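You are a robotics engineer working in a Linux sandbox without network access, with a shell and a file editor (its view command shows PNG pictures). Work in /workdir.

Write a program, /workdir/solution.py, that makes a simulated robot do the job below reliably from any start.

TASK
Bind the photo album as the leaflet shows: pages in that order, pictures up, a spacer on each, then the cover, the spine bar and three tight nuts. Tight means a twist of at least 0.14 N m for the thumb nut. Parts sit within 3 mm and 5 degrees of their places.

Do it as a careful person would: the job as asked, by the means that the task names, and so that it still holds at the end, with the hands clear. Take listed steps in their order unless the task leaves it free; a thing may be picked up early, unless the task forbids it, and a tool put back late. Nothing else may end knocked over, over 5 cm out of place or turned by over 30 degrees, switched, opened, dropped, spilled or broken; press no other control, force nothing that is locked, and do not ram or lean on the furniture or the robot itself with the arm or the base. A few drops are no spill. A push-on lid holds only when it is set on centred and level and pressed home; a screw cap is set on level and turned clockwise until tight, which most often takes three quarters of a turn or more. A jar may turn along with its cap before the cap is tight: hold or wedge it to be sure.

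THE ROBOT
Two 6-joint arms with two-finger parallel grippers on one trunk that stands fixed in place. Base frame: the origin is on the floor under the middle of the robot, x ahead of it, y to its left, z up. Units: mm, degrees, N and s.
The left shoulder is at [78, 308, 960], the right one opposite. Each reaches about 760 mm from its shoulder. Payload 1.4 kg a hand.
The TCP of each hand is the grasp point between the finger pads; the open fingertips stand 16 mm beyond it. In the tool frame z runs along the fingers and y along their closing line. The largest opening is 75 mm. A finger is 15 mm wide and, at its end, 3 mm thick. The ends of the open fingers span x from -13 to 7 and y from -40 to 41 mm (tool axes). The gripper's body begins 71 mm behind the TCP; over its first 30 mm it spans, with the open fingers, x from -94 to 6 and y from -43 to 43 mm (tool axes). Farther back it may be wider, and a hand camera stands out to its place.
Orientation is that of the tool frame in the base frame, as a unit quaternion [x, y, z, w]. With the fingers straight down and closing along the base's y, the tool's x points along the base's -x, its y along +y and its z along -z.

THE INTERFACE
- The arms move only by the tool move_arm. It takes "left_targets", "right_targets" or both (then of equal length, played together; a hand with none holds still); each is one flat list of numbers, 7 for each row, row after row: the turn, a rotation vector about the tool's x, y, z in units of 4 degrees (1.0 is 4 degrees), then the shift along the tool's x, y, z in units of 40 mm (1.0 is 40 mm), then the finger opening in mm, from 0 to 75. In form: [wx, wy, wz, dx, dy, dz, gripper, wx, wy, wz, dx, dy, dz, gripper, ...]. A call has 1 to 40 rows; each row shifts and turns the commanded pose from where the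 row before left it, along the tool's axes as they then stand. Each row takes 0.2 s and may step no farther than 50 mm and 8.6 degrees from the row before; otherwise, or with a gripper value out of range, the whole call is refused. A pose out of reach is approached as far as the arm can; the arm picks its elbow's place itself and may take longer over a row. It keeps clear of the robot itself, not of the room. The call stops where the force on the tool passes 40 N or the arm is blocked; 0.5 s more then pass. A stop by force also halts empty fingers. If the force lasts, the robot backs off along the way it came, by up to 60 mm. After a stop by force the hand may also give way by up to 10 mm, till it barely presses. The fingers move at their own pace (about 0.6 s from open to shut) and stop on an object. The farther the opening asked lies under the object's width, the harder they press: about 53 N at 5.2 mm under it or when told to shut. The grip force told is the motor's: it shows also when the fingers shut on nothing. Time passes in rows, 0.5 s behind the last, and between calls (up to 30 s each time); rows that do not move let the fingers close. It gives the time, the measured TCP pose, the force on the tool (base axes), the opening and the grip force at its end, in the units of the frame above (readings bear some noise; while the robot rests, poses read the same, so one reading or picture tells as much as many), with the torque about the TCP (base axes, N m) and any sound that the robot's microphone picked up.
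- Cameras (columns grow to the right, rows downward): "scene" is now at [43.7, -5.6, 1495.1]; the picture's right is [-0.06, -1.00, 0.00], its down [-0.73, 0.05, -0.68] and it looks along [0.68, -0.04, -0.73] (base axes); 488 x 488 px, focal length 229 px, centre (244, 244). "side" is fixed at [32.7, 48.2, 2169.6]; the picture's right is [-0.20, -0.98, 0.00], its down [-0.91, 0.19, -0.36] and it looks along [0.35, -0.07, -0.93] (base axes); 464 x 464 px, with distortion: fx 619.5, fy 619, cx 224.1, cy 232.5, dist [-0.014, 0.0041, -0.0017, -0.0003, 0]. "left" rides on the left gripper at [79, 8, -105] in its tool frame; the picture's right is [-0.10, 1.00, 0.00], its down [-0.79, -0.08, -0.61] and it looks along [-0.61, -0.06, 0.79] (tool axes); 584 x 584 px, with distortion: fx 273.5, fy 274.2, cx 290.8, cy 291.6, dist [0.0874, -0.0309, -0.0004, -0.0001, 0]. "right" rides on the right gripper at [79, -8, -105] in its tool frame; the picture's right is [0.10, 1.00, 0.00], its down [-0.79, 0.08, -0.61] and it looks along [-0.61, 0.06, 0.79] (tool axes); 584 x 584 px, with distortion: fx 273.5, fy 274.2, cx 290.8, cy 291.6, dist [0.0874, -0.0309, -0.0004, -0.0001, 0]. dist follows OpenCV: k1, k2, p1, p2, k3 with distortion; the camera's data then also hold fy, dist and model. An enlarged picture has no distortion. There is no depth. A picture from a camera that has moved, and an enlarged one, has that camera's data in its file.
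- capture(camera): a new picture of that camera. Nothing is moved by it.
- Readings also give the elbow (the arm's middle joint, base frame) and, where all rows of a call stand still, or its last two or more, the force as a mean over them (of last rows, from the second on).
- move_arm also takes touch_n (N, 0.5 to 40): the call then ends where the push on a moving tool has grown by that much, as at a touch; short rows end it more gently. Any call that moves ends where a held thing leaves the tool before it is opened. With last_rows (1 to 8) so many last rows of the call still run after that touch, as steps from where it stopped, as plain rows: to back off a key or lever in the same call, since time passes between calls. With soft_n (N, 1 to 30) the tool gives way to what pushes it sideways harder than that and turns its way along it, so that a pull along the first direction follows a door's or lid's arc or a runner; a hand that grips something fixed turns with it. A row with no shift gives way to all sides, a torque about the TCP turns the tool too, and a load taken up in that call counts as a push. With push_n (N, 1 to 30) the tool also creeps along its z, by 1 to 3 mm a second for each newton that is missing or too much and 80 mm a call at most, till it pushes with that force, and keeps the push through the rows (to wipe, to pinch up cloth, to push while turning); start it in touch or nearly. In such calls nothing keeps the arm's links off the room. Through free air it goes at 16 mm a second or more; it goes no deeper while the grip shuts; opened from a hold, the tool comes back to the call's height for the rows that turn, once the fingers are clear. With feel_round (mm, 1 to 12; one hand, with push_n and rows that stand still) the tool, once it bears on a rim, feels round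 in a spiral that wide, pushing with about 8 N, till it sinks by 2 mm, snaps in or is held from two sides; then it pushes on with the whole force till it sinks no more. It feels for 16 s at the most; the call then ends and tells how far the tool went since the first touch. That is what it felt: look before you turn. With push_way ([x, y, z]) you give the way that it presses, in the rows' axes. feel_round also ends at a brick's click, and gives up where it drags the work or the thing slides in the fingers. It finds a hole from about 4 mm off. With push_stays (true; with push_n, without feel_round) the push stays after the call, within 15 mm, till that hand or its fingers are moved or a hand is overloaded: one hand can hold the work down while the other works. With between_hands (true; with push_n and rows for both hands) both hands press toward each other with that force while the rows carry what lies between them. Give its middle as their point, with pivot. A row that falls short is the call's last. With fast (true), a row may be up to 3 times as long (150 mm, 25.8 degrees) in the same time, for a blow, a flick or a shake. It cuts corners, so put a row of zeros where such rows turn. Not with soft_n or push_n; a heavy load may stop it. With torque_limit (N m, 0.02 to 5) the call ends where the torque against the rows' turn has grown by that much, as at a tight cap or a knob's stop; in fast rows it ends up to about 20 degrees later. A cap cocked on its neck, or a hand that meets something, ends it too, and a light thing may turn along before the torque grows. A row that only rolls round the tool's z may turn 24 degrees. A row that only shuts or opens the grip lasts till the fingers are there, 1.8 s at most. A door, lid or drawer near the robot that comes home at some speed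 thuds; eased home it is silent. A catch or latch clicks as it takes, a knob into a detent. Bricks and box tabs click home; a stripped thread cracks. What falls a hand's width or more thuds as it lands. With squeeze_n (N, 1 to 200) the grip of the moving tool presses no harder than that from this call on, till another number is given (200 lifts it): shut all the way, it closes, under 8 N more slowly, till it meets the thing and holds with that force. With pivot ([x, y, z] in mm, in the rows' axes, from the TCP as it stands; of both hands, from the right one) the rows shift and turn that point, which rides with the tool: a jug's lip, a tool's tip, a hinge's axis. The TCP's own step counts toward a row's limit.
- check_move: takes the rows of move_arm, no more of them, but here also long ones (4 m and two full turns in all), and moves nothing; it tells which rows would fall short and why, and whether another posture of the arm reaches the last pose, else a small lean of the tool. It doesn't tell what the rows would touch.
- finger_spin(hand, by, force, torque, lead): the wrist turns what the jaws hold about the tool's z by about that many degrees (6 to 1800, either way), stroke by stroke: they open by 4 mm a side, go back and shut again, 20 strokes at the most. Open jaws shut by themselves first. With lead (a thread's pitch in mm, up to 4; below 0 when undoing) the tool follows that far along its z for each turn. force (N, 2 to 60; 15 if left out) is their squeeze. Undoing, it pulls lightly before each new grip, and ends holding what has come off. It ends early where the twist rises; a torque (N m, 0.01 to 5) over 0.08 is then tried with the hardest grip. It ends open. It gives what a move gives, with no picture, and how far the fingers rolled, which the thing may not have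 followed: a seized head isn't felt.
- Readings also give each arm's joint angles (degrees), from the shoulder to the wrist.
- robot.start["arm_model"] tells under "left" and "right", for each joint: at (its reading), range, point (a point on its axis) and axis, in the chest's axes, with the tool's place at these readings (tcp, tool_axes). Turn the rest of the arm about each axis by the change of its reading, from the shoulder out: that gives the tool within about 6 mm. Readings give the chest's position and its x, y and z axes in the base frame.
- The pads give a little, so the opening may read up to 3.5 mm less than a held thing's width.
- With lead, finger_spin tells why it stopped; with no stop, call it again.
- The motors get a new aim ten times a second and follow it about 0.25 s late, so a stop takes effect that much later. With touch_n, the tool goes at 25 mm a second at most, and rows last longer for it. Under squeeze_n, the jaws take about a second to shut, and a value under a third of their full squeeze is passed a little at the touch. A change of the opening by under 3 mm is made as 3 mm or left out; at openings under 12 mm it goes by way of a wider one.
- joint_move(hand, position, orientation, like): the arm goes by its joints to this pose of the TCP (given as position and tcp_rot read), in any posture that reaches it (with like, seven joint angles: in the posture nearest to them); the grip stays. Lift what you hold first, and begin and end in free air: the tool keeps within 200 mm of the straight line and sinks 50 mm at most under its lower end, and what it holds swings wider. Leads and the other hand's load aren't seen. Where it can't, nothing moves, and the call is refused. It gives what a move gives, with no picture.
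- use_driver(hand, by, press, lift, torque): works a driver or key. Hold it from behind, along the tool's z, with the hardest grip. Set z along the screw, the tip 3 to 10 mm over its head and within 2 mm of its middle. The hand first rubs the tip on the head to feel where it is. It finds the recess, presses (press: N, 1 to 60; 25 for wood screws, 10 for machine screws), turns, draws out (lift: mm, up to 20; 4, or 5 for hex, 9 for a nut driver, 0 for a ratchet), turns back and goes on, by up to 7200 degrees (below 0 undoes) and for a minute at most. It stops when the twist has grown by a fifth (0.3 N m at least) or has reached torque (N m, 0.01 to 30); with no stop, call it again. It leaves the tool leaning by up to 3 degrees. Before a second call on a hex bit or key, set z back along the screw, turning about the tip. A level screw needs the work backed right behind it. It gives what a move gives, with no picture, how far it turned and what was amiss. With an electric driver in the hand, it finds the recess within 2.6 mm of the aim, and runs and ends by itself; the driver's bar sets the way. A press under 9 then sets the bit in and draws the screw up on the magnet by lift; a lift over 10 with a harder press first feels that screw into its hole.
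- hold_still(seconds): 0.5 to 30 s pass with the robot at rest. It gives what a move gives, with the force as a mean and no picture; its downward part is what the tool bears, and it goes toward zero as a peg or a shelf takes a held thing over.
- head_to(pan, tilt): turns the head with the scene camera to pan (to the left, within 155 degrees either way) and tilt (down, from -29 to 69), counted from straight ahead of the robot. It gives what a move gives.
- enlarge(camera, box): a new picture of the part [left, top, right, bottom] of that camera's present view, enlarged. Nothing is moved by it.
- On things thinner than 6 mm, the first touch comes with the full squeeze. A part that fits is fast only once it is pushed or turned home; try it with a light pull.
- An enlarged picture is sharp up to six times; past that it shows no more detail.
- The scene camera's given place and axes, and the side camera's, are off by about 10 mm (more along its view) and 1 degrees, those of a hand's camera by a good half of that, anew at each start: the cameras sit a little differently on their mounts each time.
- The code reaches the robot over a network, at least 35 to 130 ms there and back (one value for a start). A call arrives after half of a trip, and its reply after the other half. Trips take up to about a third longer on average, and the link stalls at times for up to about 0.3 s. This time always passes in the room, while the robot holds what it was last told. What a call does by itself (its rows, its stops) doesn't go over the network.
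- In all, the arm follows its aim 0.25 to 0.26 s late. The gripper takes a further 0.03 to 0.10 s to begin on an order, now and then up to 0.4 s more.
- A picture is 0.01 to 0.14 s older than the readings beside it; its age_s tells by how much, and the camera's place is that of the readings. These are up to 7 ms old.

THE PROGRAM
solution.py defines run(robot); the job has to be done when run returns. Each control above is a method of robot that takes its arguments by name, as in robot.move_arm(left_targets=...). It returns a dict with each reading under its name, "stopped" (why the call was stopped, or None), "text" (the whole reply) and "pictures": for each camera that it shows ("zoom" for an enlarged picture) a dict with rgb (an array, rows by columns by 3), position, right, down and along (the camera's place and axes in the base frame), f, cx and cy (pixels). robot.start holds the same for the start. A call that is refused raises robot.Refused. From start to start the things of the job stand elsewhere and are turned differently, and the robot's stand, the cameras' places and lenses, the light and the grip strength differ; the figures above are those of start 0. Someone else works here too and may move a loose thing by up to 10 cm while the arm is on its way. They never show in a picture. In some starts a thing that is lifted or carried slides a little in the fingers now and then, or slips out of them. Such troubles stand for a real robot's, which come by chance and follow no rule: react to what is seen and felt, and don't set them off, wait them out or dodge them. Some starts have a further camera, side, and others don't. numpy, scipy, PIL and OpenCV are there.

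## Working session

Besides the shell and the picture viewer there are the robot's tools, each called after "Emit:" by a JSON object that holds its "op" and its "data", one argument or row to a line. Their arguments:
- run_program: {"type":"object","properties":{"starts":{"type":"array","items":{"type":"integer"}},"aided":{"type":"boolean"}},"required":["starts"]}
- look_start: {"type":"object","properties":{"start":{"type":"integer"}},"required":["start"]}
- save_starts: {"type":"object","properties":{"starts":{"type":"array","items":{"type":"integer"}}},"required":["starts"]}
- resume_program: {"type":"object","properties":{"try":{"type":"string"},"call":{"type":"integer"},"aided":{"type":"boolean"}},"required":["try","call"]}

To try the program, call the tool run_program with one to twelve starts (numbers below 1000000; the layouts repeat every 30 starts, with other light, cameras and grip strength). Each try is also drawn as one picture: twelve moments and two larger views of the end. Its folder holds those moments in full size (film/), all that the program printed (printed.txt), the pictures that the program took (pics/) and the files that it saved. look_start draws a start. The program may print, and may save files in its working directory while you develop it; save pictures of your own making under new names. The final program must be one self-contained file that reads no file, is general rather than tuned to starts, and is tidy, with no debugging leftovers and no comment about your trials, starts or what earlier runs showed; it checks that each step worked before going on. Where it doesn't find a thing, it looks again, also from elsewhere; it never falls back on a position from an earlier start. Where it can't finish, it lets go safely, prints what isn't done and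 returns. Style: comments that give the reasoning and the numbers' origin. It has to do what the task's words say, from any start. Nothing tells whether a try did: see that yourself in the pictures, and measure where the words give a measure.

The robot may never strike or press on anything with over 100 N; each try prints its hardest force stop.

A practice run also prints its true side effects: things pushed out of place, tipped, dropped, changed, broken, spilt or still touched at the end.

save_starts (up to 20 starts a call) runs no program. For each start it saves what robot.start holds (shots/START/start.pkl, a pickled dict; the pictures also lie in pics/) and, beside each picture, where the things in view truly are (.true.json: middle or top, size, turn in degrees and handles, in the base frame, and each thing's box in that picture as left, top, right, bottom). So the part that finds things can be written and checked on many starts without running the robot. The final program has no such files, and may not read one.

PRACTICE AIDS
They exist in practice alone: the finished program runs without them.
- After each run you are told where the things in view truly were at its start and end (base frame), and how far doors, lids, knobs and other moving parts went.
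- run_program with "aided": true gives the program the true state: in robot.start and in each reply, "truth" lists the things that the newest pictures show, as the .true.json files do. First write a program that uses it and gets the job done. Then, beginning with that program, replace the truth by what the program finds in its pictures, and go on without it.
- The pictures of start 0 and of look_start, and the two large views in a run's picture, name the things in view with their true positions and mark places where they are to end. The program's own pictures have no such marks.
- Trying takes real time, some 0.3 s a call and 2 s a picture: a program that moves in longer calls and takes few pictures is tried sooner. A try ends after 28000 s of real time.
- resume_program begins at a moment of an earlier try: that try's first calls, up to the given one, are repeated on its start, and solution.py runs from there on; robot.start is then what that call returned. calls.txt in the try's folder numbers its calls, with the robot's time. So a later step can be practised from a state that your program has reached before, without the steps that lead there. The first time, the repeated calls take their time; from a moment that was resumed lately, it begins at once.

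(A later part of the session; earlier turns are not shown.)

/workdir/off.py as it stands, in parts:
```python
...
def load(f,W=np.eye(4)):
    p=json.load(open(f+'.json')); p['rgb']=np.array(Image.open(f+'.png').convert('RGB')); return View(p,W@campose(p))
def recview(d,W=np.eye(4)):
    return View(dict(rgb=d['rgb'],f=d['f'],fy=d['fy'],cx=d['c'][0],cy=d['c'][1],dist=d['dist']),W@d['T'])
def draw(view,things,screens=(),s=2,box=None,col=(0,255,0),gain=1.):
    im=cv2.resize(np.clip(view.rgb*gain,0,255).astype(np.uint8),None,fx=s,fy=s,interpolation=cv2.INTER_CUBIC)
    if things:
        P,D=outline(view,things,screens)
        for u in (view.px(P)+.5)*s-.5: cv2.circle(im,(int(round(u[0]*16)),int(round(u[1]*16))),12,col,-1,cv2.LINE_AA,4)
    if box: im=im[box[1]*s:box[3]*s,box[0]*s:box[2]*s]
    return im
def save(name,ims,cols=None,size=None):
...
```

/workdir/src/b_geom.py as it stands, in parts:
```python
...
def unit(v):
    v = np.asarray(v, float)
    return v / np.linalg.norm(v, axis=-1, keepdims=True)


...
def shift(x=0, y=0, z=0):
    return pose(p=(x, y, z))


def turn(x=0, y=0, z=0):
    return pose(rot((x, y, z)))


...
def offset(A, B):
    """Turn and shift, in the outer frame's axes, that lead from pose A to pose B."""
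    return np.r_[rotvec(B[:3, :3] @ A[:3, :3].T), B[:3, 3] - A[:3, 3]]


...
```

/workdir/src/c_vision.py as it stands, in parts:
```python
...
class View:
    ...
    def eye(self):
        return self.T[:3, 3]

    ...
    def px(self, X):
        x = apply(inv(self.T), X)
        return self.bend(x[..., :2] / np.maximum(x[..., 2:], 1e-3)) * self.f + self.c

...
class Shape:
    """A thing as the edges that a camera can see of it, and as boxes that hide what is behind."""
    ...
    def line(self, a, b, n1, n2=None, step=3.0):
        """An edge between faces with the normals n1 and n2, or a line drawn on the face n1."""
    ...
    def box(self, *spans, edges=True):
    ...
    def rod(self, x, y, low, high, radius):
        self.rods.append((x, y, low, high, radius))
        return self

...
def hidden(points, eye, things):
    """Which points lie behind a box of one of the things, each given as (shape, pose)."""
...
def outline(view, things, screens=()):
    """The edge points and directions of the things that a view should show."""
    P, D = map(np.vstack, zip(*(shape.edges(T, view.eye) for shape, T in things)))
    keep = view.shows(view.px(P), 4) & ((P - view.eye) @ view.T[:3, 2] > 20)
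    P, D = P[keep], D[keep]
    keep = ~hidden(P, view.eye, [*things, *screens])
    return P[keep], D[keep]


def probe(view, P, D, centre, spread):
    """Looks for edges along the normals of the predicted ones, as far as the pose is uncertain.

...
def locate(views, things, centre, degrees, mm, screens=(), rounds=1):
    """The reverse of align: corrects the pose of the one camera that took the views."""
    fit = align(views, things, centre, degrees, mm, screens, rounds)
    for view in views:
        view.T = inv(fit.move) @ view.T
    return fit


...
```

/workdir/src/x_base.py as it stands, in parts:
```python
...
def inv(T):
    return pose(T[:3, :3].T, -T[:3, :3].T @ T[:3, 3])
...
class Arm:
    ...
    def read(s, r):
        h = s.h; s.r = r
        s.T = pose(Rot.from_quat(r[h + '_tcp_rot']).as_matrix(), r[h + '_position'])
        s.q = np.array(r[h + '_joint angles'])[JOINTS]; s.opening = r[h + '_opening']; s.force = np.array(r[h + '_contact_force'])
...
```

```bash
cd /workdir && cat > t.py <<'E'
exec(open('off.py').read())
strips=[(SPACER,shift(-64,163+44*k,-22)@turn(z=-90)) for k in range(6)]+[(BAR,shift(-64,427,-19)@turn(z=-90))]
out={}
for s in (6,17):
    r=pickle.load(open(f'runs/009_start{s}/rec.pkl','rb'))
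    W=inv(shift(*(r['S']-(0,0,50))))
    sh=r['shots']; ims=[]
    for i,d in enumerate(sh):
        if d['tag']!='full': continue
        v=recview(d,W); z=recview(sh[i+1],W); T0=v.T.copy(); t=time.time()
        fit=locate([v],[(JIG,np.eye(4))]+strips,v.eye+v.T[:3,2]*50,3,8,rounds=3)
        z.T=v.T
        f2=locate([v,z],[(JIG,np.eye(4))]+strips,(-50,0,0),.5,1)
        hand=W@d['hand']; true=v.T@inv(T0)@hand
        print(s,i,d['side'],round(time.time()-t,2),round(fit.quality,2),np.array(f2.qualities),d['q'],offset(hand,true))
        out[s,i]=v.T
        ims.append(draw(v,[(JIG,np.eye(4))]+strips,s=1))
    save(f'm{s}',ims[:16:2]+ims[16::2],4,480)
pickle.dump(out,open('poses9.pkl','wb'))
E
python t.py
```

```text
6 5 left 0.59 0.55 [0.55 0.61] [ -5.2  15.  122.8   7.7  40.8  37.1] [-1.58  2.87 -0.54  5.66  3.4  -8.24]
6 7 left 0.72 0.43 [0.43 0.6 ] [ 22.7  -0.5 128.3  13.3  89.3  68.2] [  0.45   3.45  -0.62   2.27  10.37 -14.93]
6 9 left 0.31 0.59 [0.59 0.61] [ 60.7   3.8 125.4   9.5 129.8  -6.8] [ 3.39  2.54 -0.79 17.17 10.51 -9.05]
6 11 left 0.47 0.58 [0.57 0.6 ] [ 51.9  -8.9 132.9   9.4 121.2  31. ] [  2.83   2.28  -1.12   7.96  12.21 -14.18]
6 13 left 0.51 0.56 [0.56 0.64] [ -2.6  17.8 114.4  15.7  45.9  37.2] [-1.45  2.84 -0.74  3.61  2.59 -8.73]
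6 15 left 0.4 0.59 [0.56 0.55] [ 19.8  -3.  134.   -3.2  75.3  19.6] [  0.65   3.21  -0.86   7.07   8.81 -13.43]
6 17 left 0.37 0.56 [0.55 0.57] [ 53.   -1.9 134.8   1.4 110.3 -66.3] [  3.1    2.06  -0.42   9.81   2.67 -11.64]
6 19 left 0.8 0.57 [0.56 0.65] [ -4.  -16.7 145.   18.4  59.8 101.7] [ -1.77   2.65  -0.78  -1.12  -1.18 -12.22]
6 21 left 0.53 0.59 [0.59 0.57] [ 23.9 -24.9 147.7   2.   82.6  34.8] [  0.93   3.13  -0.92   6.61   8.65 -15.03]
6 23 left 0.33 0.59 [0.58 0.67] [ 50.9  26.1  91.7  32.6 122.3  15.5] [  2.64   3.04  -0.19  12.31  14.39 -10.59]
6 25 left 0.31 0.57 [0.57 0.51] [ 10.5  33.1  88.5  45.6  41.2 -85.1] [ 0.08  3.32  0.17  4.04 -1.05  0.69]
6 27 left 0.32 0.57 [0.54 0.6 ] [ 33.7   3.9 120.5  14.   82.9 -44.4] [ 1.86  2.89 -0.34  6.29  5.55 -9.71]
6 29 left 0.33 0.56 [0.55 0.55] [ 24.1 -16.7 150.3  -6.3  69.5 -43.3] [ 1.46  2.83 -0.31  3.82  1.13 -8.22]
6 34 left 0.31 0.6 [0.6  0.56] [ 25.3 -24.4 152.7  -3.   69.5 -67.2] [ 1.34  2.89 -0.49  6.68 -0.05 -8.96]
6 39 left 0.45 0.57 [0.57 0.54] [ 23.   -1.9 127.5  10.5  74.4  17.9] [  0.85   3.25  -0.95   5.54   7.09 -11.97]
6 44 left 0.34 0.58 [0.57 0.53] [ 10.4 -17.8 143.8   0.   57.5 -18.2] [ 0.35  2.98 -0.44  4.18  0.81 -8.54]
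6 49 right 0.75 0.6 [0.59 0.58] [ 45.   31.2  77.7  47.3  93.9 -46.6] [ -4.85   2.57  -0.07   1.07 -19.05 -10.7 ]
6 51 right 0.31 0.65 [0.65 0.67] [26.  22.3 97.2 33.4 83.  81.5] [ -3.44   2.52  -0.01  -2.32   0.64 -10.57]
6 53 right 0.84 0.59 [0.58 0.64] [ 30.6  30.1  72.1  57.5  72.3 -60.7] [ -4.17   3.51  -0.11  -1.14 -16.43 -10.22]
6 55 right 0.74 0.52 [0.51 0.64] [ 29.3  27.   86.6  45.9  64.3 -73.3] [ -4.09   3.54   0.26  -0.07 -14.74 -13.12]
6 57 right 0.84 0.44 [0.43 0.3 ] [ 61.2   2.9 123.5  16.2 115.9 -50.6] [ -5.74   1.36  -0.33   8.18  24.31 -12.64]
6 59 right 0.33 0.62 [0.62 0.68] [ 43.6  37.4  68.3  56.6 117.6  64.8] [ -4.47   2.22   0.54  -1.95  -4.54 -10.73]
6 61 right 0.95 0.52 [0.52 0.63] [ 49.6  11.  127.2  -6.9 112.5   2.4] [ -4.88   2.11  -0.41   0.65 -12.45 -20.45]
6 63 right 0.73 0.55 [0.55 0.63] [ 71.3  21.3  97.8  37.6 144.6  38. ] [ -5.74  -0.12   0.02   6.09 -12.11 -14.36]
6 65 right 0.81 0.26 [0.27 0.26] [ 46.2  20.6 101.7  22.2 103.7 -23.5] [-4.73  3.62 -0.02 -1.2  22.15 -9.19]
6 67 right 0.85 0.54 [0.53 0.64] [ 34.9   0.1 119.8  15.8  84.8 -18.9] [ -4.13   3.34  -0.    -2.55 -10.77 -17.59]
6 69 right 0.82 0.36 [0.36 0.58] [ 58.2  15.  117.1  13.7 120.5 -13.6] [ -5.39   1.21  -0.38   2.8  -17.03 -14.22]
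6 71 right 0.78 0.56 [0.56 0.66] [41.2 36.6 67.5 47.3 98.8  5.6] [ -4.55   2.5    0.1   -6.15 -10.28 -12.04]
6 73 right 0.48 0.57 [0.56 0.64] [ 51.4  18.9  98.3  32.5 120.7  44. ] [ -4.97   1.51  -0.06  -0.82  -8.89 -15.13]
6 78 right 0.37 0.63 [0.62 0.72] [28.1 22.4 94.7 33.5 89.3 56.3] [ -3.48   2.96   0.05  -4.07  -0.94 -10.88]
6 83 right 0.8 0.22 [0.22 0.22] [ 54.   16.9 114.4  11.3 111.7 -21.7] [ -0.55   4.49   3.71 -16.52 -15.75  -6.49]
6 88 right 0.3 0.67 [0.67 0.68] [ 28.   24.9  86.4  47.2  88.3 104.8] [-3.8   2.98  0.12  2.68  0.67 -9.57]
17 5 left 0.33 0.54 [0.53 0.48] [ -2.5  11.  110.   25.8  41.1 -44.6] [-1.81  1.84  0.18 -6.37 12.55  5.2 ]
17 7 left 0.61 0.55 [0.53 0.52] [ 14.6 -11.9 143.1 -11.6  72.1  26.4] [ -0.7    2.09  -0.91 -10.36   8.55  -1.23]
17 9 left 0.9 0.34 [0.34 0.54] [-1.5 49.3 69.3 59.9 47.9 80.2] [-1.82  1.98  1.07  1.62  9.32 14.32]
17 11 left 0.61 0.52 [0.51 0.62] [ 39.5  55.9  37.6  63.9 112.8  45. ] [-0.56  2.49  0.34 -6.35  6.7  -0.63]
17 13 left 0.62 0.55 [0.54 0.45] [  7.7  -3.8 128.8   4.1  62.   -2.9] [ -1.13   2.08  -0.69 -10.59   7.51   1.32]
17 15 left 0.37 0.54 [0.52 0.48] [ 32.7  32.1  71.4  46.4  89.5 -17.6] [-0.49  2.31  0.46 -6.65  9.69  1.89]
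17 17 left 0.31 0.47 [0.47 0.49] [ 22.3   8.1 124.8   3.8  66.  -70.3] [-0.25  2.5  -0.18 -6.68 11.53  3.49]
17 19 left 0.28 0.52 [0.51 0.53] [ 40.4  21.9 109.9   2.7  96.  -60.9] [ 0.43  2.39  0.01 -5.64 11.21 -1.17]
17 21 left 0.78 0.31 [0.29 0.45] [ 40.7   1.3 130.    4.8 113.   87.5] [-0.17  2.96 -0.64 -5.08  4.13 -0.72]
17 23 left 0.28 0.48 [0.47 0.48] [ 27.7  -7.1 142.4 -12.7  76.5 -41. ] [-0.32  2.46 -1.18 -3.91  9.58 -3.27]
17 25 left 0.32 0.49 [0.49 0.46] [ 22.7   6.6 128.9  -7.8  75.6 -22.1] [ -0.28   2.12  -0.53 -10.93   9.64  -0.27]
17 27 left 0.3 0.56 [0.54 0.52] [ 38.5   1.7 121.8  12.3  91.9 -67.5] [ 0.24  2.57 -0.17 -4.95  9.43  0.08]
17 29 left 0.29 0.5 [0.49 0.5 ] [ 25.8  20.9  90.8  38.8  69.4 -75. ] [-0.02  2.99  0.38 -3.66 10.57  7.44]
17 34 left 0.73 0.5 [0.5  0.56] [ 34.1 -14.9 159.2 -25.  103.2  61.5] [-0.11  1.94 -1.25 -9.56  5.77 -4.41]
17 39 left 0.72 0.51 [0.51 0.5 ] [ -1.   -8.6 160.4 -33.2  54.7  47.7] [ -1.31   1.7   -1.27 -10.6    5.77   0.47]
17 44 left 0.81 0.45 [0.44 0.56] [ 58.7  12.2 123.6   6.7 142.   89.1] [ 0.4   2.16 -0.69 -6.36  4.82 -7.75]
17 49 right 0.8 0.65 [0.64 0.74] [25.3 47.4 43.7 65.9 77.3 -4.1] [ -2.6    4.39  -1.79  -4.89 -14.01  -7.59]
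17 51 right 0.76 0.35 [0.35 0.69] [ 49.2  42.5  67.3  42.5 113.5 -14.9] [ -3.47   2.66  -1.25   2.36 -19.22 -11.48]
17 53 right 0.77 0.44 [0.44 0.69] [ 50.1  52.7  49.   56.7 121.5  -2.1] [ -3.63   2.42  -1.19   2.52 -18.83  -9.29]
17 55 right 0.38 0.65 [0.64 0.7 ] [ 50.5  47.3  54.4  61.2 129.   47.4] [ -4.02   2.12  -1.44  -0.41 -15.09 -11.64]
17 57 right 0.74 0.64 [0.64 0.69] [ 38.5  20.3 107.2  11.3  87.5 -67.9] [ -2.34   4.02  -0.84   3.95 -16.39 -16.59]
17 59 right 0.7 0.52 [0.51 0.62] [ 38.3  40.7  72.5  34.5  88.1 -37.2] [ -2.87   3.38  -1.57  -1.25 -18.76 -12.07]
17 61 right 0.31 0.74 [0.74 0.75] [ 29.6  19.7 103.   21.3  93.4  88.4] [ -2.64   4.88  -1.19  -1.26  -5.47 -14.49]
17 63 right 0.76 0.67 [0.66 0.74] [ 48.9   2.5 120.1  10.6 115.8  17.1] [ -3.49   2.77  -1.49  -0.02 -14.25 -18.55]
17 65 right 0.63 0.66 [0.66 0.65] [ 41.2  21.4  93.7  23.5 106.8  20. ] [ -3.29   3.44  -1.26  -2.54 -12.05 -16.15]
17 67 right 0.28 0.65 [0.65 0.66] [ 37.8  47.5  51.1  65.5 107.  102.5] [-3.15  4.05 -1.05 -3.01 -7.85 -9.7 ]
17 69 right 0.46 0.7 [0.7  0.71] [ 65.8  27.8  98.4  31.6 148.4  59.3] [ -4.41   1.38  -1.39   6.78 -14.41 -14.81]
17 71 right 0.3 0.73 [0.72 0.74] [ 33.1  -5.8 142.9 -11.6 100.8  70.3] [ -2.58   4.45  -1.16  -0.78  -4.66 -20.59]
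17 73 right 0.37 0.74 [0.74 0.73] [ 33.9   8.8 129.   -6.3 101.8  60.1] [ -2.69   4.25  -1.57  -1.03  -8.2  -18.54]
17 78 right 0.28 0.74 [0.74 0.72] [ 33.3  16.9 102.3  30.   99.8 104.7] [ -2.9    4.54  -1.17  -0.62  -5.5  -13.36]
17 83 right 0.25 0.72 [0.69 0.34] [24.5 55.5 37.3 76.6 87.  96.5] [ -3.76   6.85  -1.43  -9.41  -7.71 -15.81]
17 88 right 0.42 0.72 [0.72 0.7 ] [32.9 40.9 74.4 31.3 96.2 35.3] [ -2.97   4.37  -1.67  -3.24 -12.8  -13.4 ]
```

View /workdir/v/m6.png

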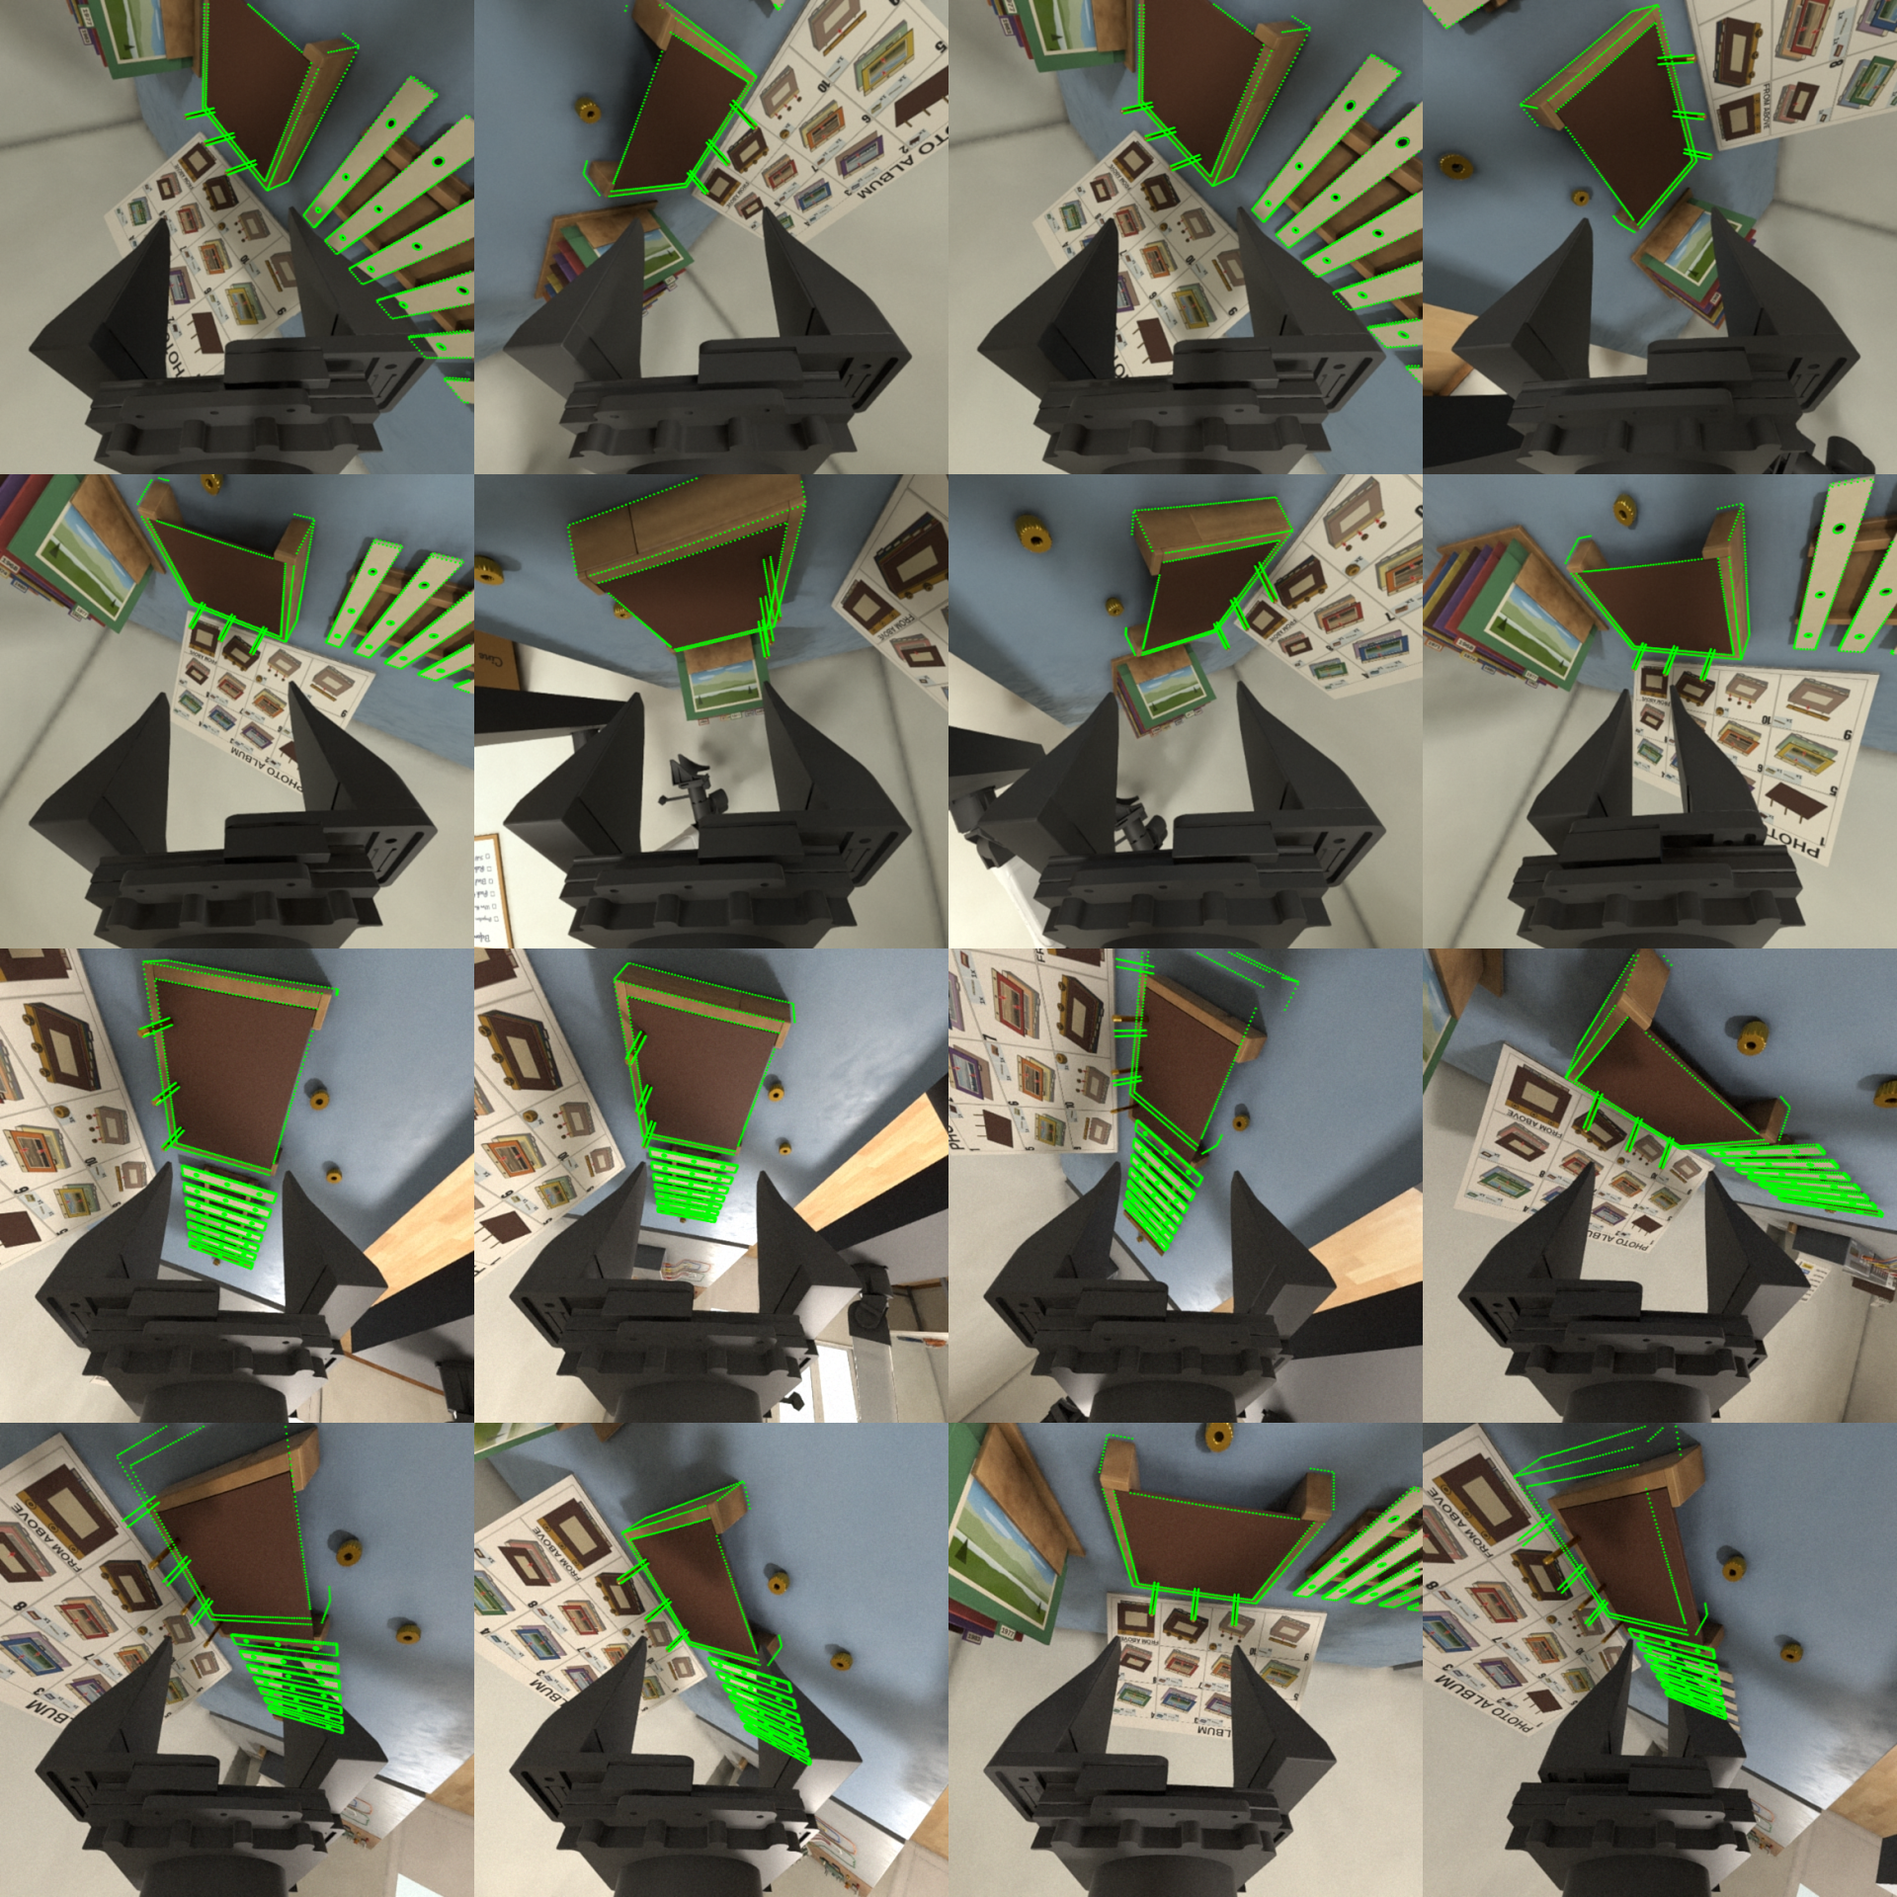

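```bash
cd /workdir && cat > t.py <<'E'
exec(open('off.py').read())
out=pickle.load(open('poses9.pkl','rb'))
r=pickle.load(open(f'runs/009_start6/rec.pkl','rb')); sh=r['shots']; ims=[]
for i in (25,23,59,78):
    z=recview(sh[i+1]); z.T=out[6,i]
    ims.append(draw(z,[(JIG,np.eye(4))],s=2,gain=1.3))
save('m',ims,2,950)
E
python t.py
```

```text
(no output)
```

View /workdir/v/m.png

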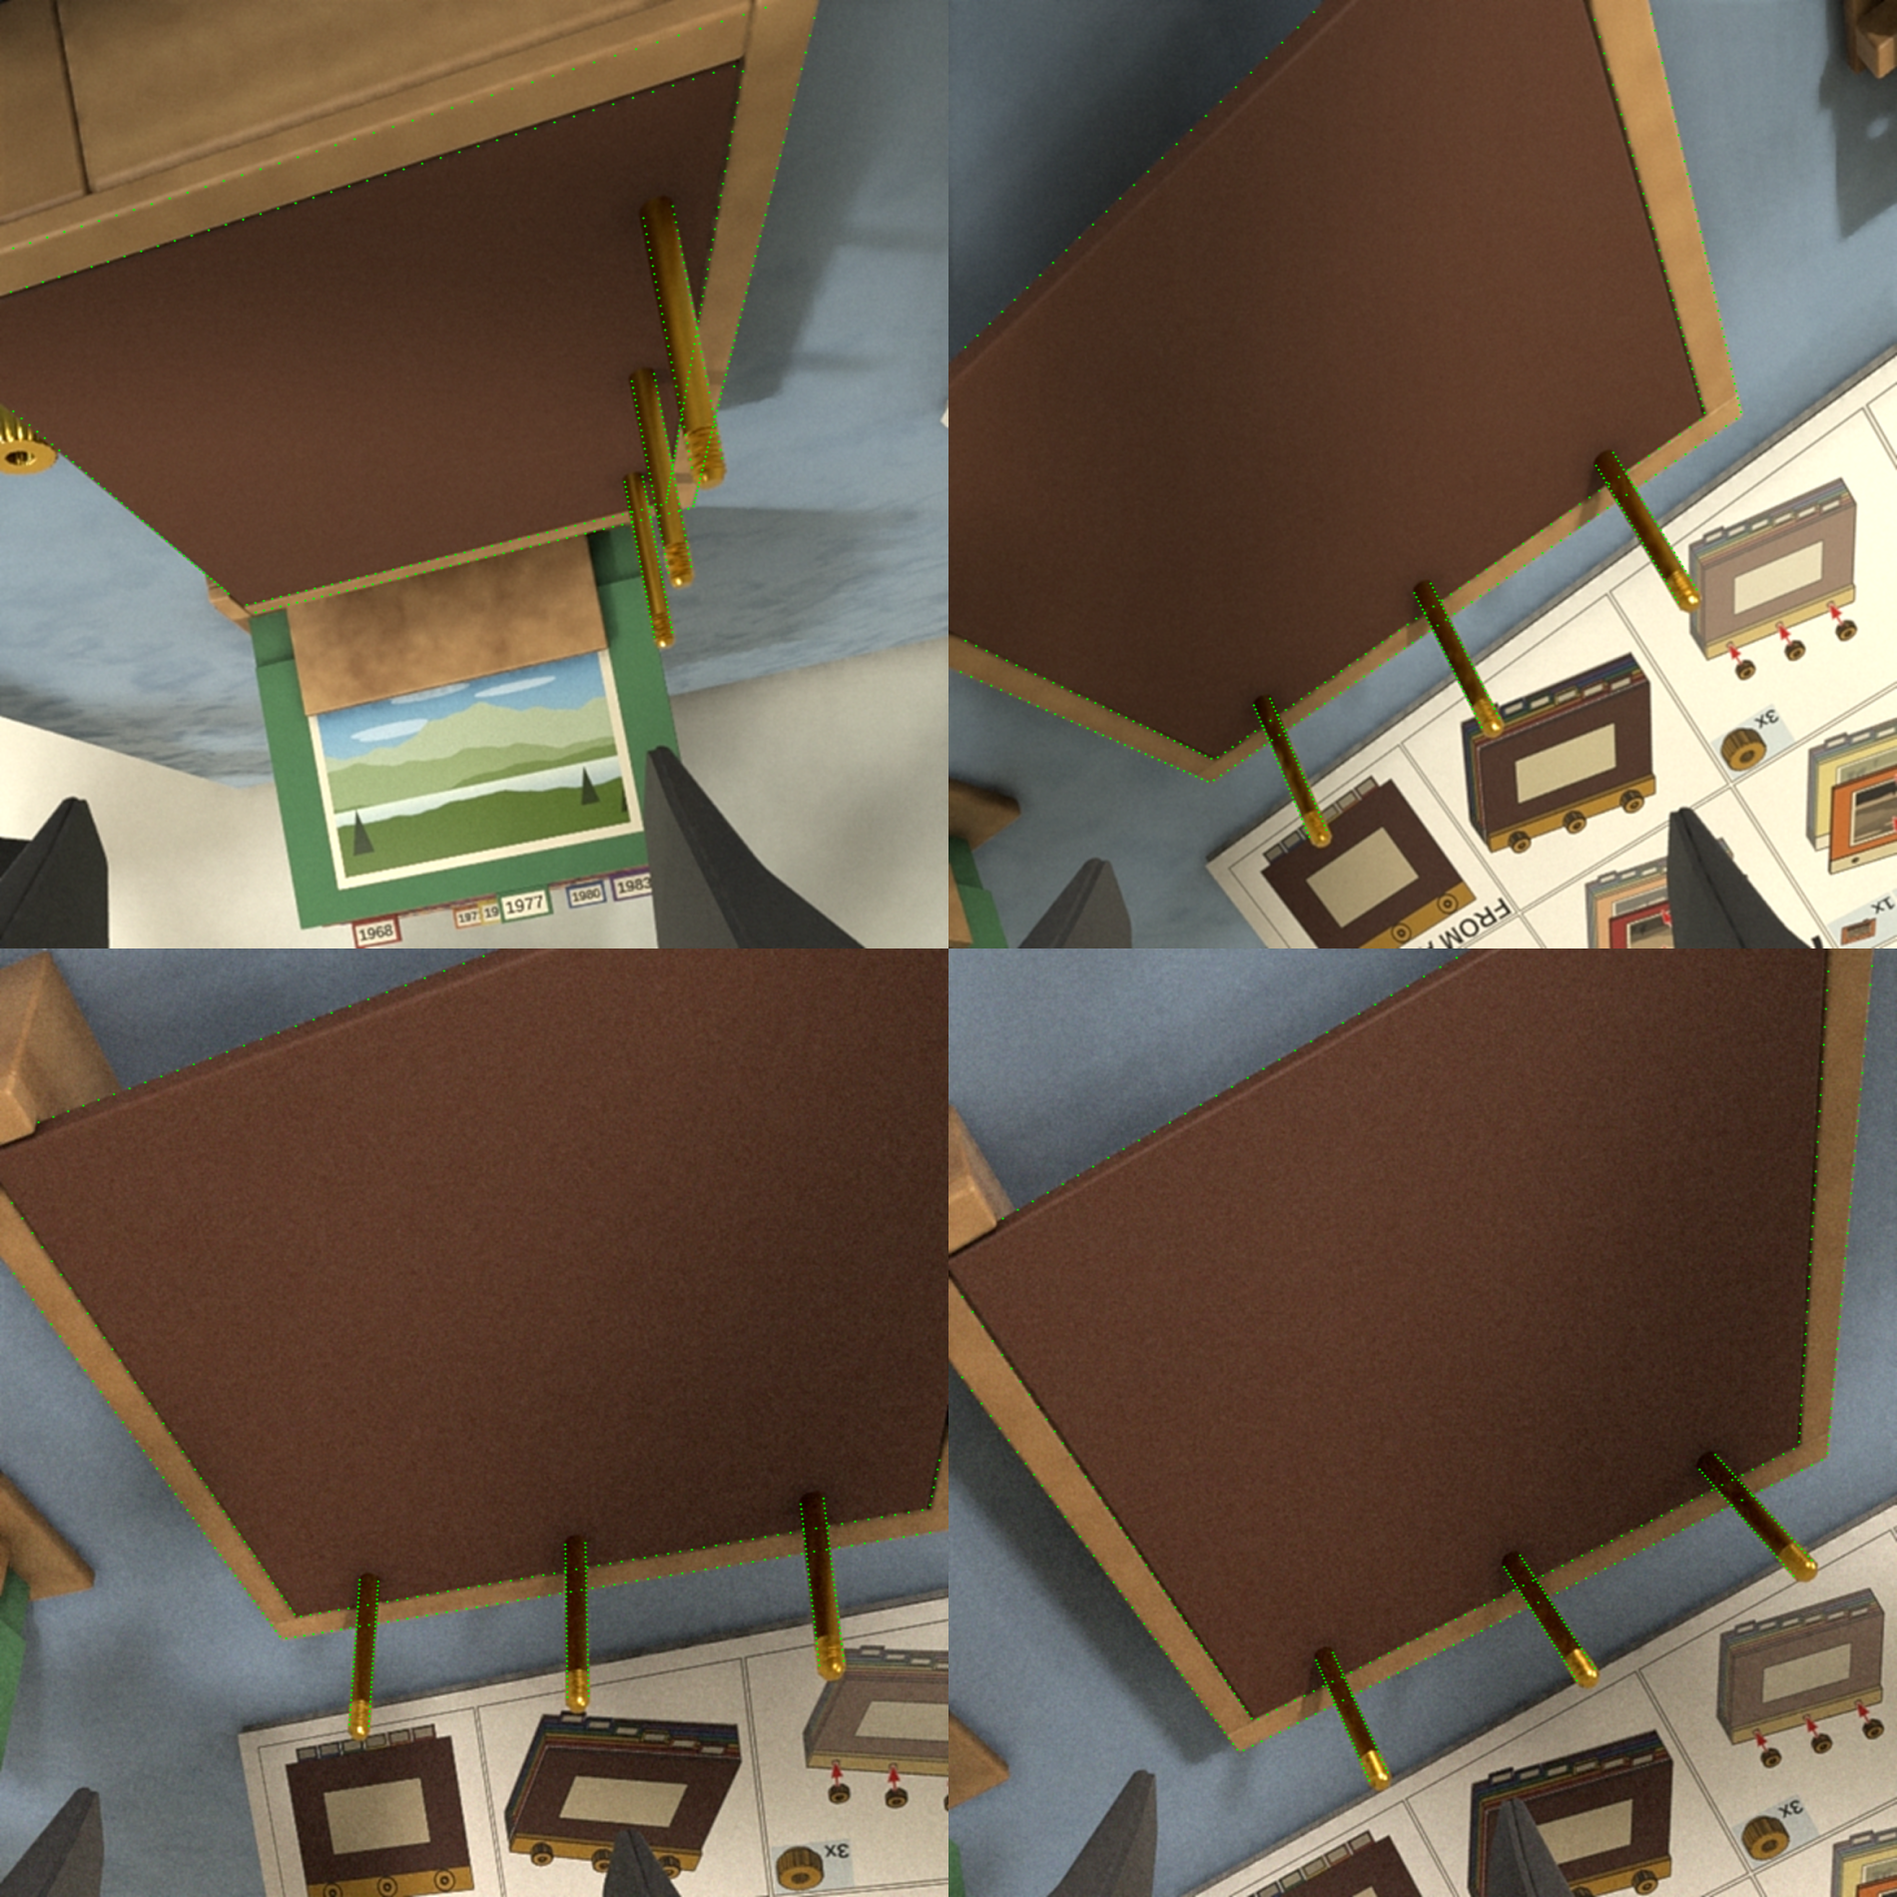

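```bash
cd /workdir && python - <<'E'
s=open('src/c_vision.py').read()
s=s.replace('''    keep = ~hidden(P, view.eye, [*things, *screens])
    return P[keep], D[keep]
''','''    keep = ~hidden(P, view.eye, [*things, *screens])
    P, D = P[keep], D[keep]
    # One point to a cell of 4 pixels, or far and crowded edges would outvote the near ones.
    keep = np.unique(view.px(P) // 4 @ (1, 1000), return_index=True)[1]
    return P[keep], D[keep]
''')
open('src/c_vision.py','w').write(s)
E
cat > ba.py <<'E'
exec(open('off.py').read())
X,Y=np.eye(3)[:2]
L={}
def add(n,a,b,n1,n2=None,s=1): L.setdefault(n,[]).append([np.array(a,float),np.array(b,float),n1,n2,s])
add('rear',(20.5,-93,-.5),(20.5,93,-.5),UP,X); add('irear',(11.3,-84,0),(11.3,84,0),UP); add('frontlow',(-129,-70,-4),(-129,70,-4),-X,-UP)
add('rearbot',(20.5,-93,-40),(20.5,93,-40),X)
for s in (-1,1):
    add('side',(-128,s*94.4,-.5),(19,s*94.4,-.5),UP,s*Y,s); add('iside',(-128,s*85.4,0),(10,s*85.4,0),UP,None,s)
    add('sidebot',(-135,s*94.4,-40),(19,s*94.4,-40),s*Y,None,s); add('rearv',(20.5,s*94.4,-39),(20.5,s*94.4,-2),s*Y,X,s)
    add('legv',(-137.5,s*94.4,-39),(-137.5,s*94.4,-2),s*Y,-X,s); add('legbot',(-137.5,s*74,-40),(-137.5,s*93,-40),-X,None,s)
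    add('legiv',(-137.5,s*73,-39),(-137.5,s*73,-2),-s*Y,-X,s); add('legtop',(-137.5,s*74,-.5),(-137.5,s*93,-.5),-X,UP,s)
    add('ilegtop',(-129.5,s*74,-.5),(-129.5,s*84,-.5),UP,None,s)
PR=[2.6]
def body():
    sh=Shape().box((-129,20),(-94,94),(-4,-.5),edges=False).box((-100,20),(-94,94),(TABLE,-.5),edges=False)
    for s in (-1,1): sh.box((-137,-100),sorted((s*73.5,s*94)),(TABLE,-1),edges=False)
    return sh
def jig():
    sh=body()
    for n in L:
        for a,b,n1,n2,s in L[n]: sh.line(a,b,n1,n2)
    for y in POSTS: sh.rod(0,y,0,41,PR[0])
    return sh
strips=[(SPACER,shift(-64,163+44*k,-22)@turn(z=-90)) for k in range(2)]
out=pickle.load(open('poses9.pkl','rb')); V=[]
for s in (6,17):
    r=pickle.load(open(f'runs/009_start{s}/rec.pkl','rb')); sh=r['shots']
    W=inv(shift(*(r['S']-(0,0,50))))
    for (s2,i),T in out.items():
        if s2!=s: continue
        v=recview(sh[i],W); z=recview(sh[i+1],W); v.rgb=z.rgb=None
        fit=locate([v],[(jig(),np.eye(4))]+strips,v.eye+v.T[:3,2]*50,3,8,rounds=3); z.T=v.T
        V.append((s,i,v,z))
def robust(J,w,g,x0=None):
    x=np.zeros(J.shape[1])
    for wd in (3,2,1.5,1,1,1,1): 
        near=g*np.exp(-.5*((w-(J@x)[:,None])/wd)**2); sh=near*g; sh/=sh.sum(1,keepdims=True)+1e-9; t=near.max(1)
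        H=(J.T*t)@J+np.eye(len(x))*3; x=np.linalg.solve(H,(J.T*t)@(sh*w).sum(1))
    return x,t.mean(),np.sqrt(np.diag(np.linalg.inv(H/8)))
for it in range(5):
    good=[]
    for s,i,v,z in V:
        f=locate([v,z],[(jig(),np.eye(4))]+strips,(-50,0,0),.5,1)
        if min(f.qualities)>.45: good+=[v,z]; out[s,i]=v.T
        else: out.pop((s,i),None)
    print(it,len(good)//2)
    for n in L:
        R=[]
        for a,b,n1,n2,s in L[n]:
            for v in good:
                P,D=outline(v,[(Shape().line(a,b,n1,n2),np.eye(4))],[(body(),np.eye(4))])
                if len(P): J,w,g=probe(v,P,D,np.zeros(3),np.diag([0,0,0,.6,.6,.6])); R.append((J[:,3:]*(1,s,1),w,g))
        if not R: continue
        x,q,sd=robust(*map(np.vstack,zip(*R)))
        for l in L[n]: l[0]+=x*(1,l[4],1); l[1]+=x*(1,l[4],1)
        if it==4: print(n,L[n][-1][0],L[n][-1][1],round(q,2),sd)
    for y in POSTS:
        R=[]
        for v in good:
            P,D=outline(v,[(Shape().rod(0,y,0,41,PR[0]),np.eye(4))])
            if len(P): J,w,g=probe(v,P,D,np.zeros(3),np.diag([0,0,0,.4,.4,.4])); R.append((np.c_[J[:,3:5],(J[:,3:5]*unit(P[:,:2]-(0,y))).sum(1)],w,g))
        x,q,sd=robust(*map(np.vstack,zip(*R)))
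        if it==4: print('post',y,x,q)
        if y==0: PR[0]+=x[2]
    for k in range(2):
        R=[]
        for v in good:
            P,D=outline(v,[strips[k]],[(body(),np.eye(4))])
            if len(P): J,w,g=probe(v,P,D,strips[k][1][:3,3],np.diag([0,0,0,.4,.4,.4])); R.append((J,w,g))
        if it==4: print('strip',robust(*map(np.vstack,zip(*R))))
print(PR)
pickle.dump(out,open('poses9b.pkl','wb'))
E
time python ba.py
```

```text
0 62
1 63
2 63
3 63
4 63
rear [ 20.59 -93.    -0.34] [20.59 93.   -0.34] 0.61 [0.06 1.63 0.05]
irear [ 11.51 -84.    -0.4 ] [11.51 84.   -0.4 ] 0.69 [0.05 1.63 0.05]
frontlow [-128.78  -70.     -4.43] [-128.78   70.     -4.43] 0.71 [0.03 1.63 0.04]
side [-128.     94.65   -0.37] [19.   94.65 -0.37] 0.54 [1.63 0.02 0.02]
iside [-128.     85.51   -0.12] [10.   85.51 -0.12] 0.82 [1.63 0.01 0.02]
sidebot [-135.     94.77  -38.87] [ 19.    94.77 -38.87] 0.63 [1.63 0.03 0.09]
rearv [ 19.87  94.66 -39.  ] [19.87 94.66 -2.  ] 0.6 [0.2  0.08 1.63]
legv [-136.77   94.29  -39.  ] [-136.77   94.29   -2.  ] 0.55 [0.05 0.05 1.63]
legbot [-136.76   74.    -39.23] [-136.76   93.    -39.23] 0.62 [0.1  1.63 0.16]
legiv [-136.54   72.82  -39.  ] [-136.54   72.82   -2.  ] 0.57 [0.04 0.04 1.63]
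legtop [-136.96   74.     -0.34] [-136.96   93.     -0.34] 0.37 [0.08 1.63 0.11]
ilegtop [-129.78   74.      0.2 ] [-129.78   84.      0.2 ] 0.81 [0.07 1.63 0.1 ]
post -58.0 [-0.06  0.06  0.04] 0.6408552778240295
post 0.0 [-0.17  0.    0.  ] 0.6796107428934417
post 58.0 [-0.02 -0.07  0.02] 0.6582887258434856
strip (array([ 1.81,  0.03,  0.03,  0.01, -0.2 ,  0.19]), np.float64(0.6408642033030586), array([0.18, 0.04, 0.04, 0.07, 0.03, 0.04]))
strip (array([ 2.06,  0.06,  0.06,  0.03, -0.15,  0.16]), np.float64(0.6182515930576554), array([0.24, 0.05, 0.06, 0.11, 0.05, 0.06]))
[np.float64(2.4538042507331235)]
real	1m3.922s
user	1m42.639s
sys	0m1.639s
```

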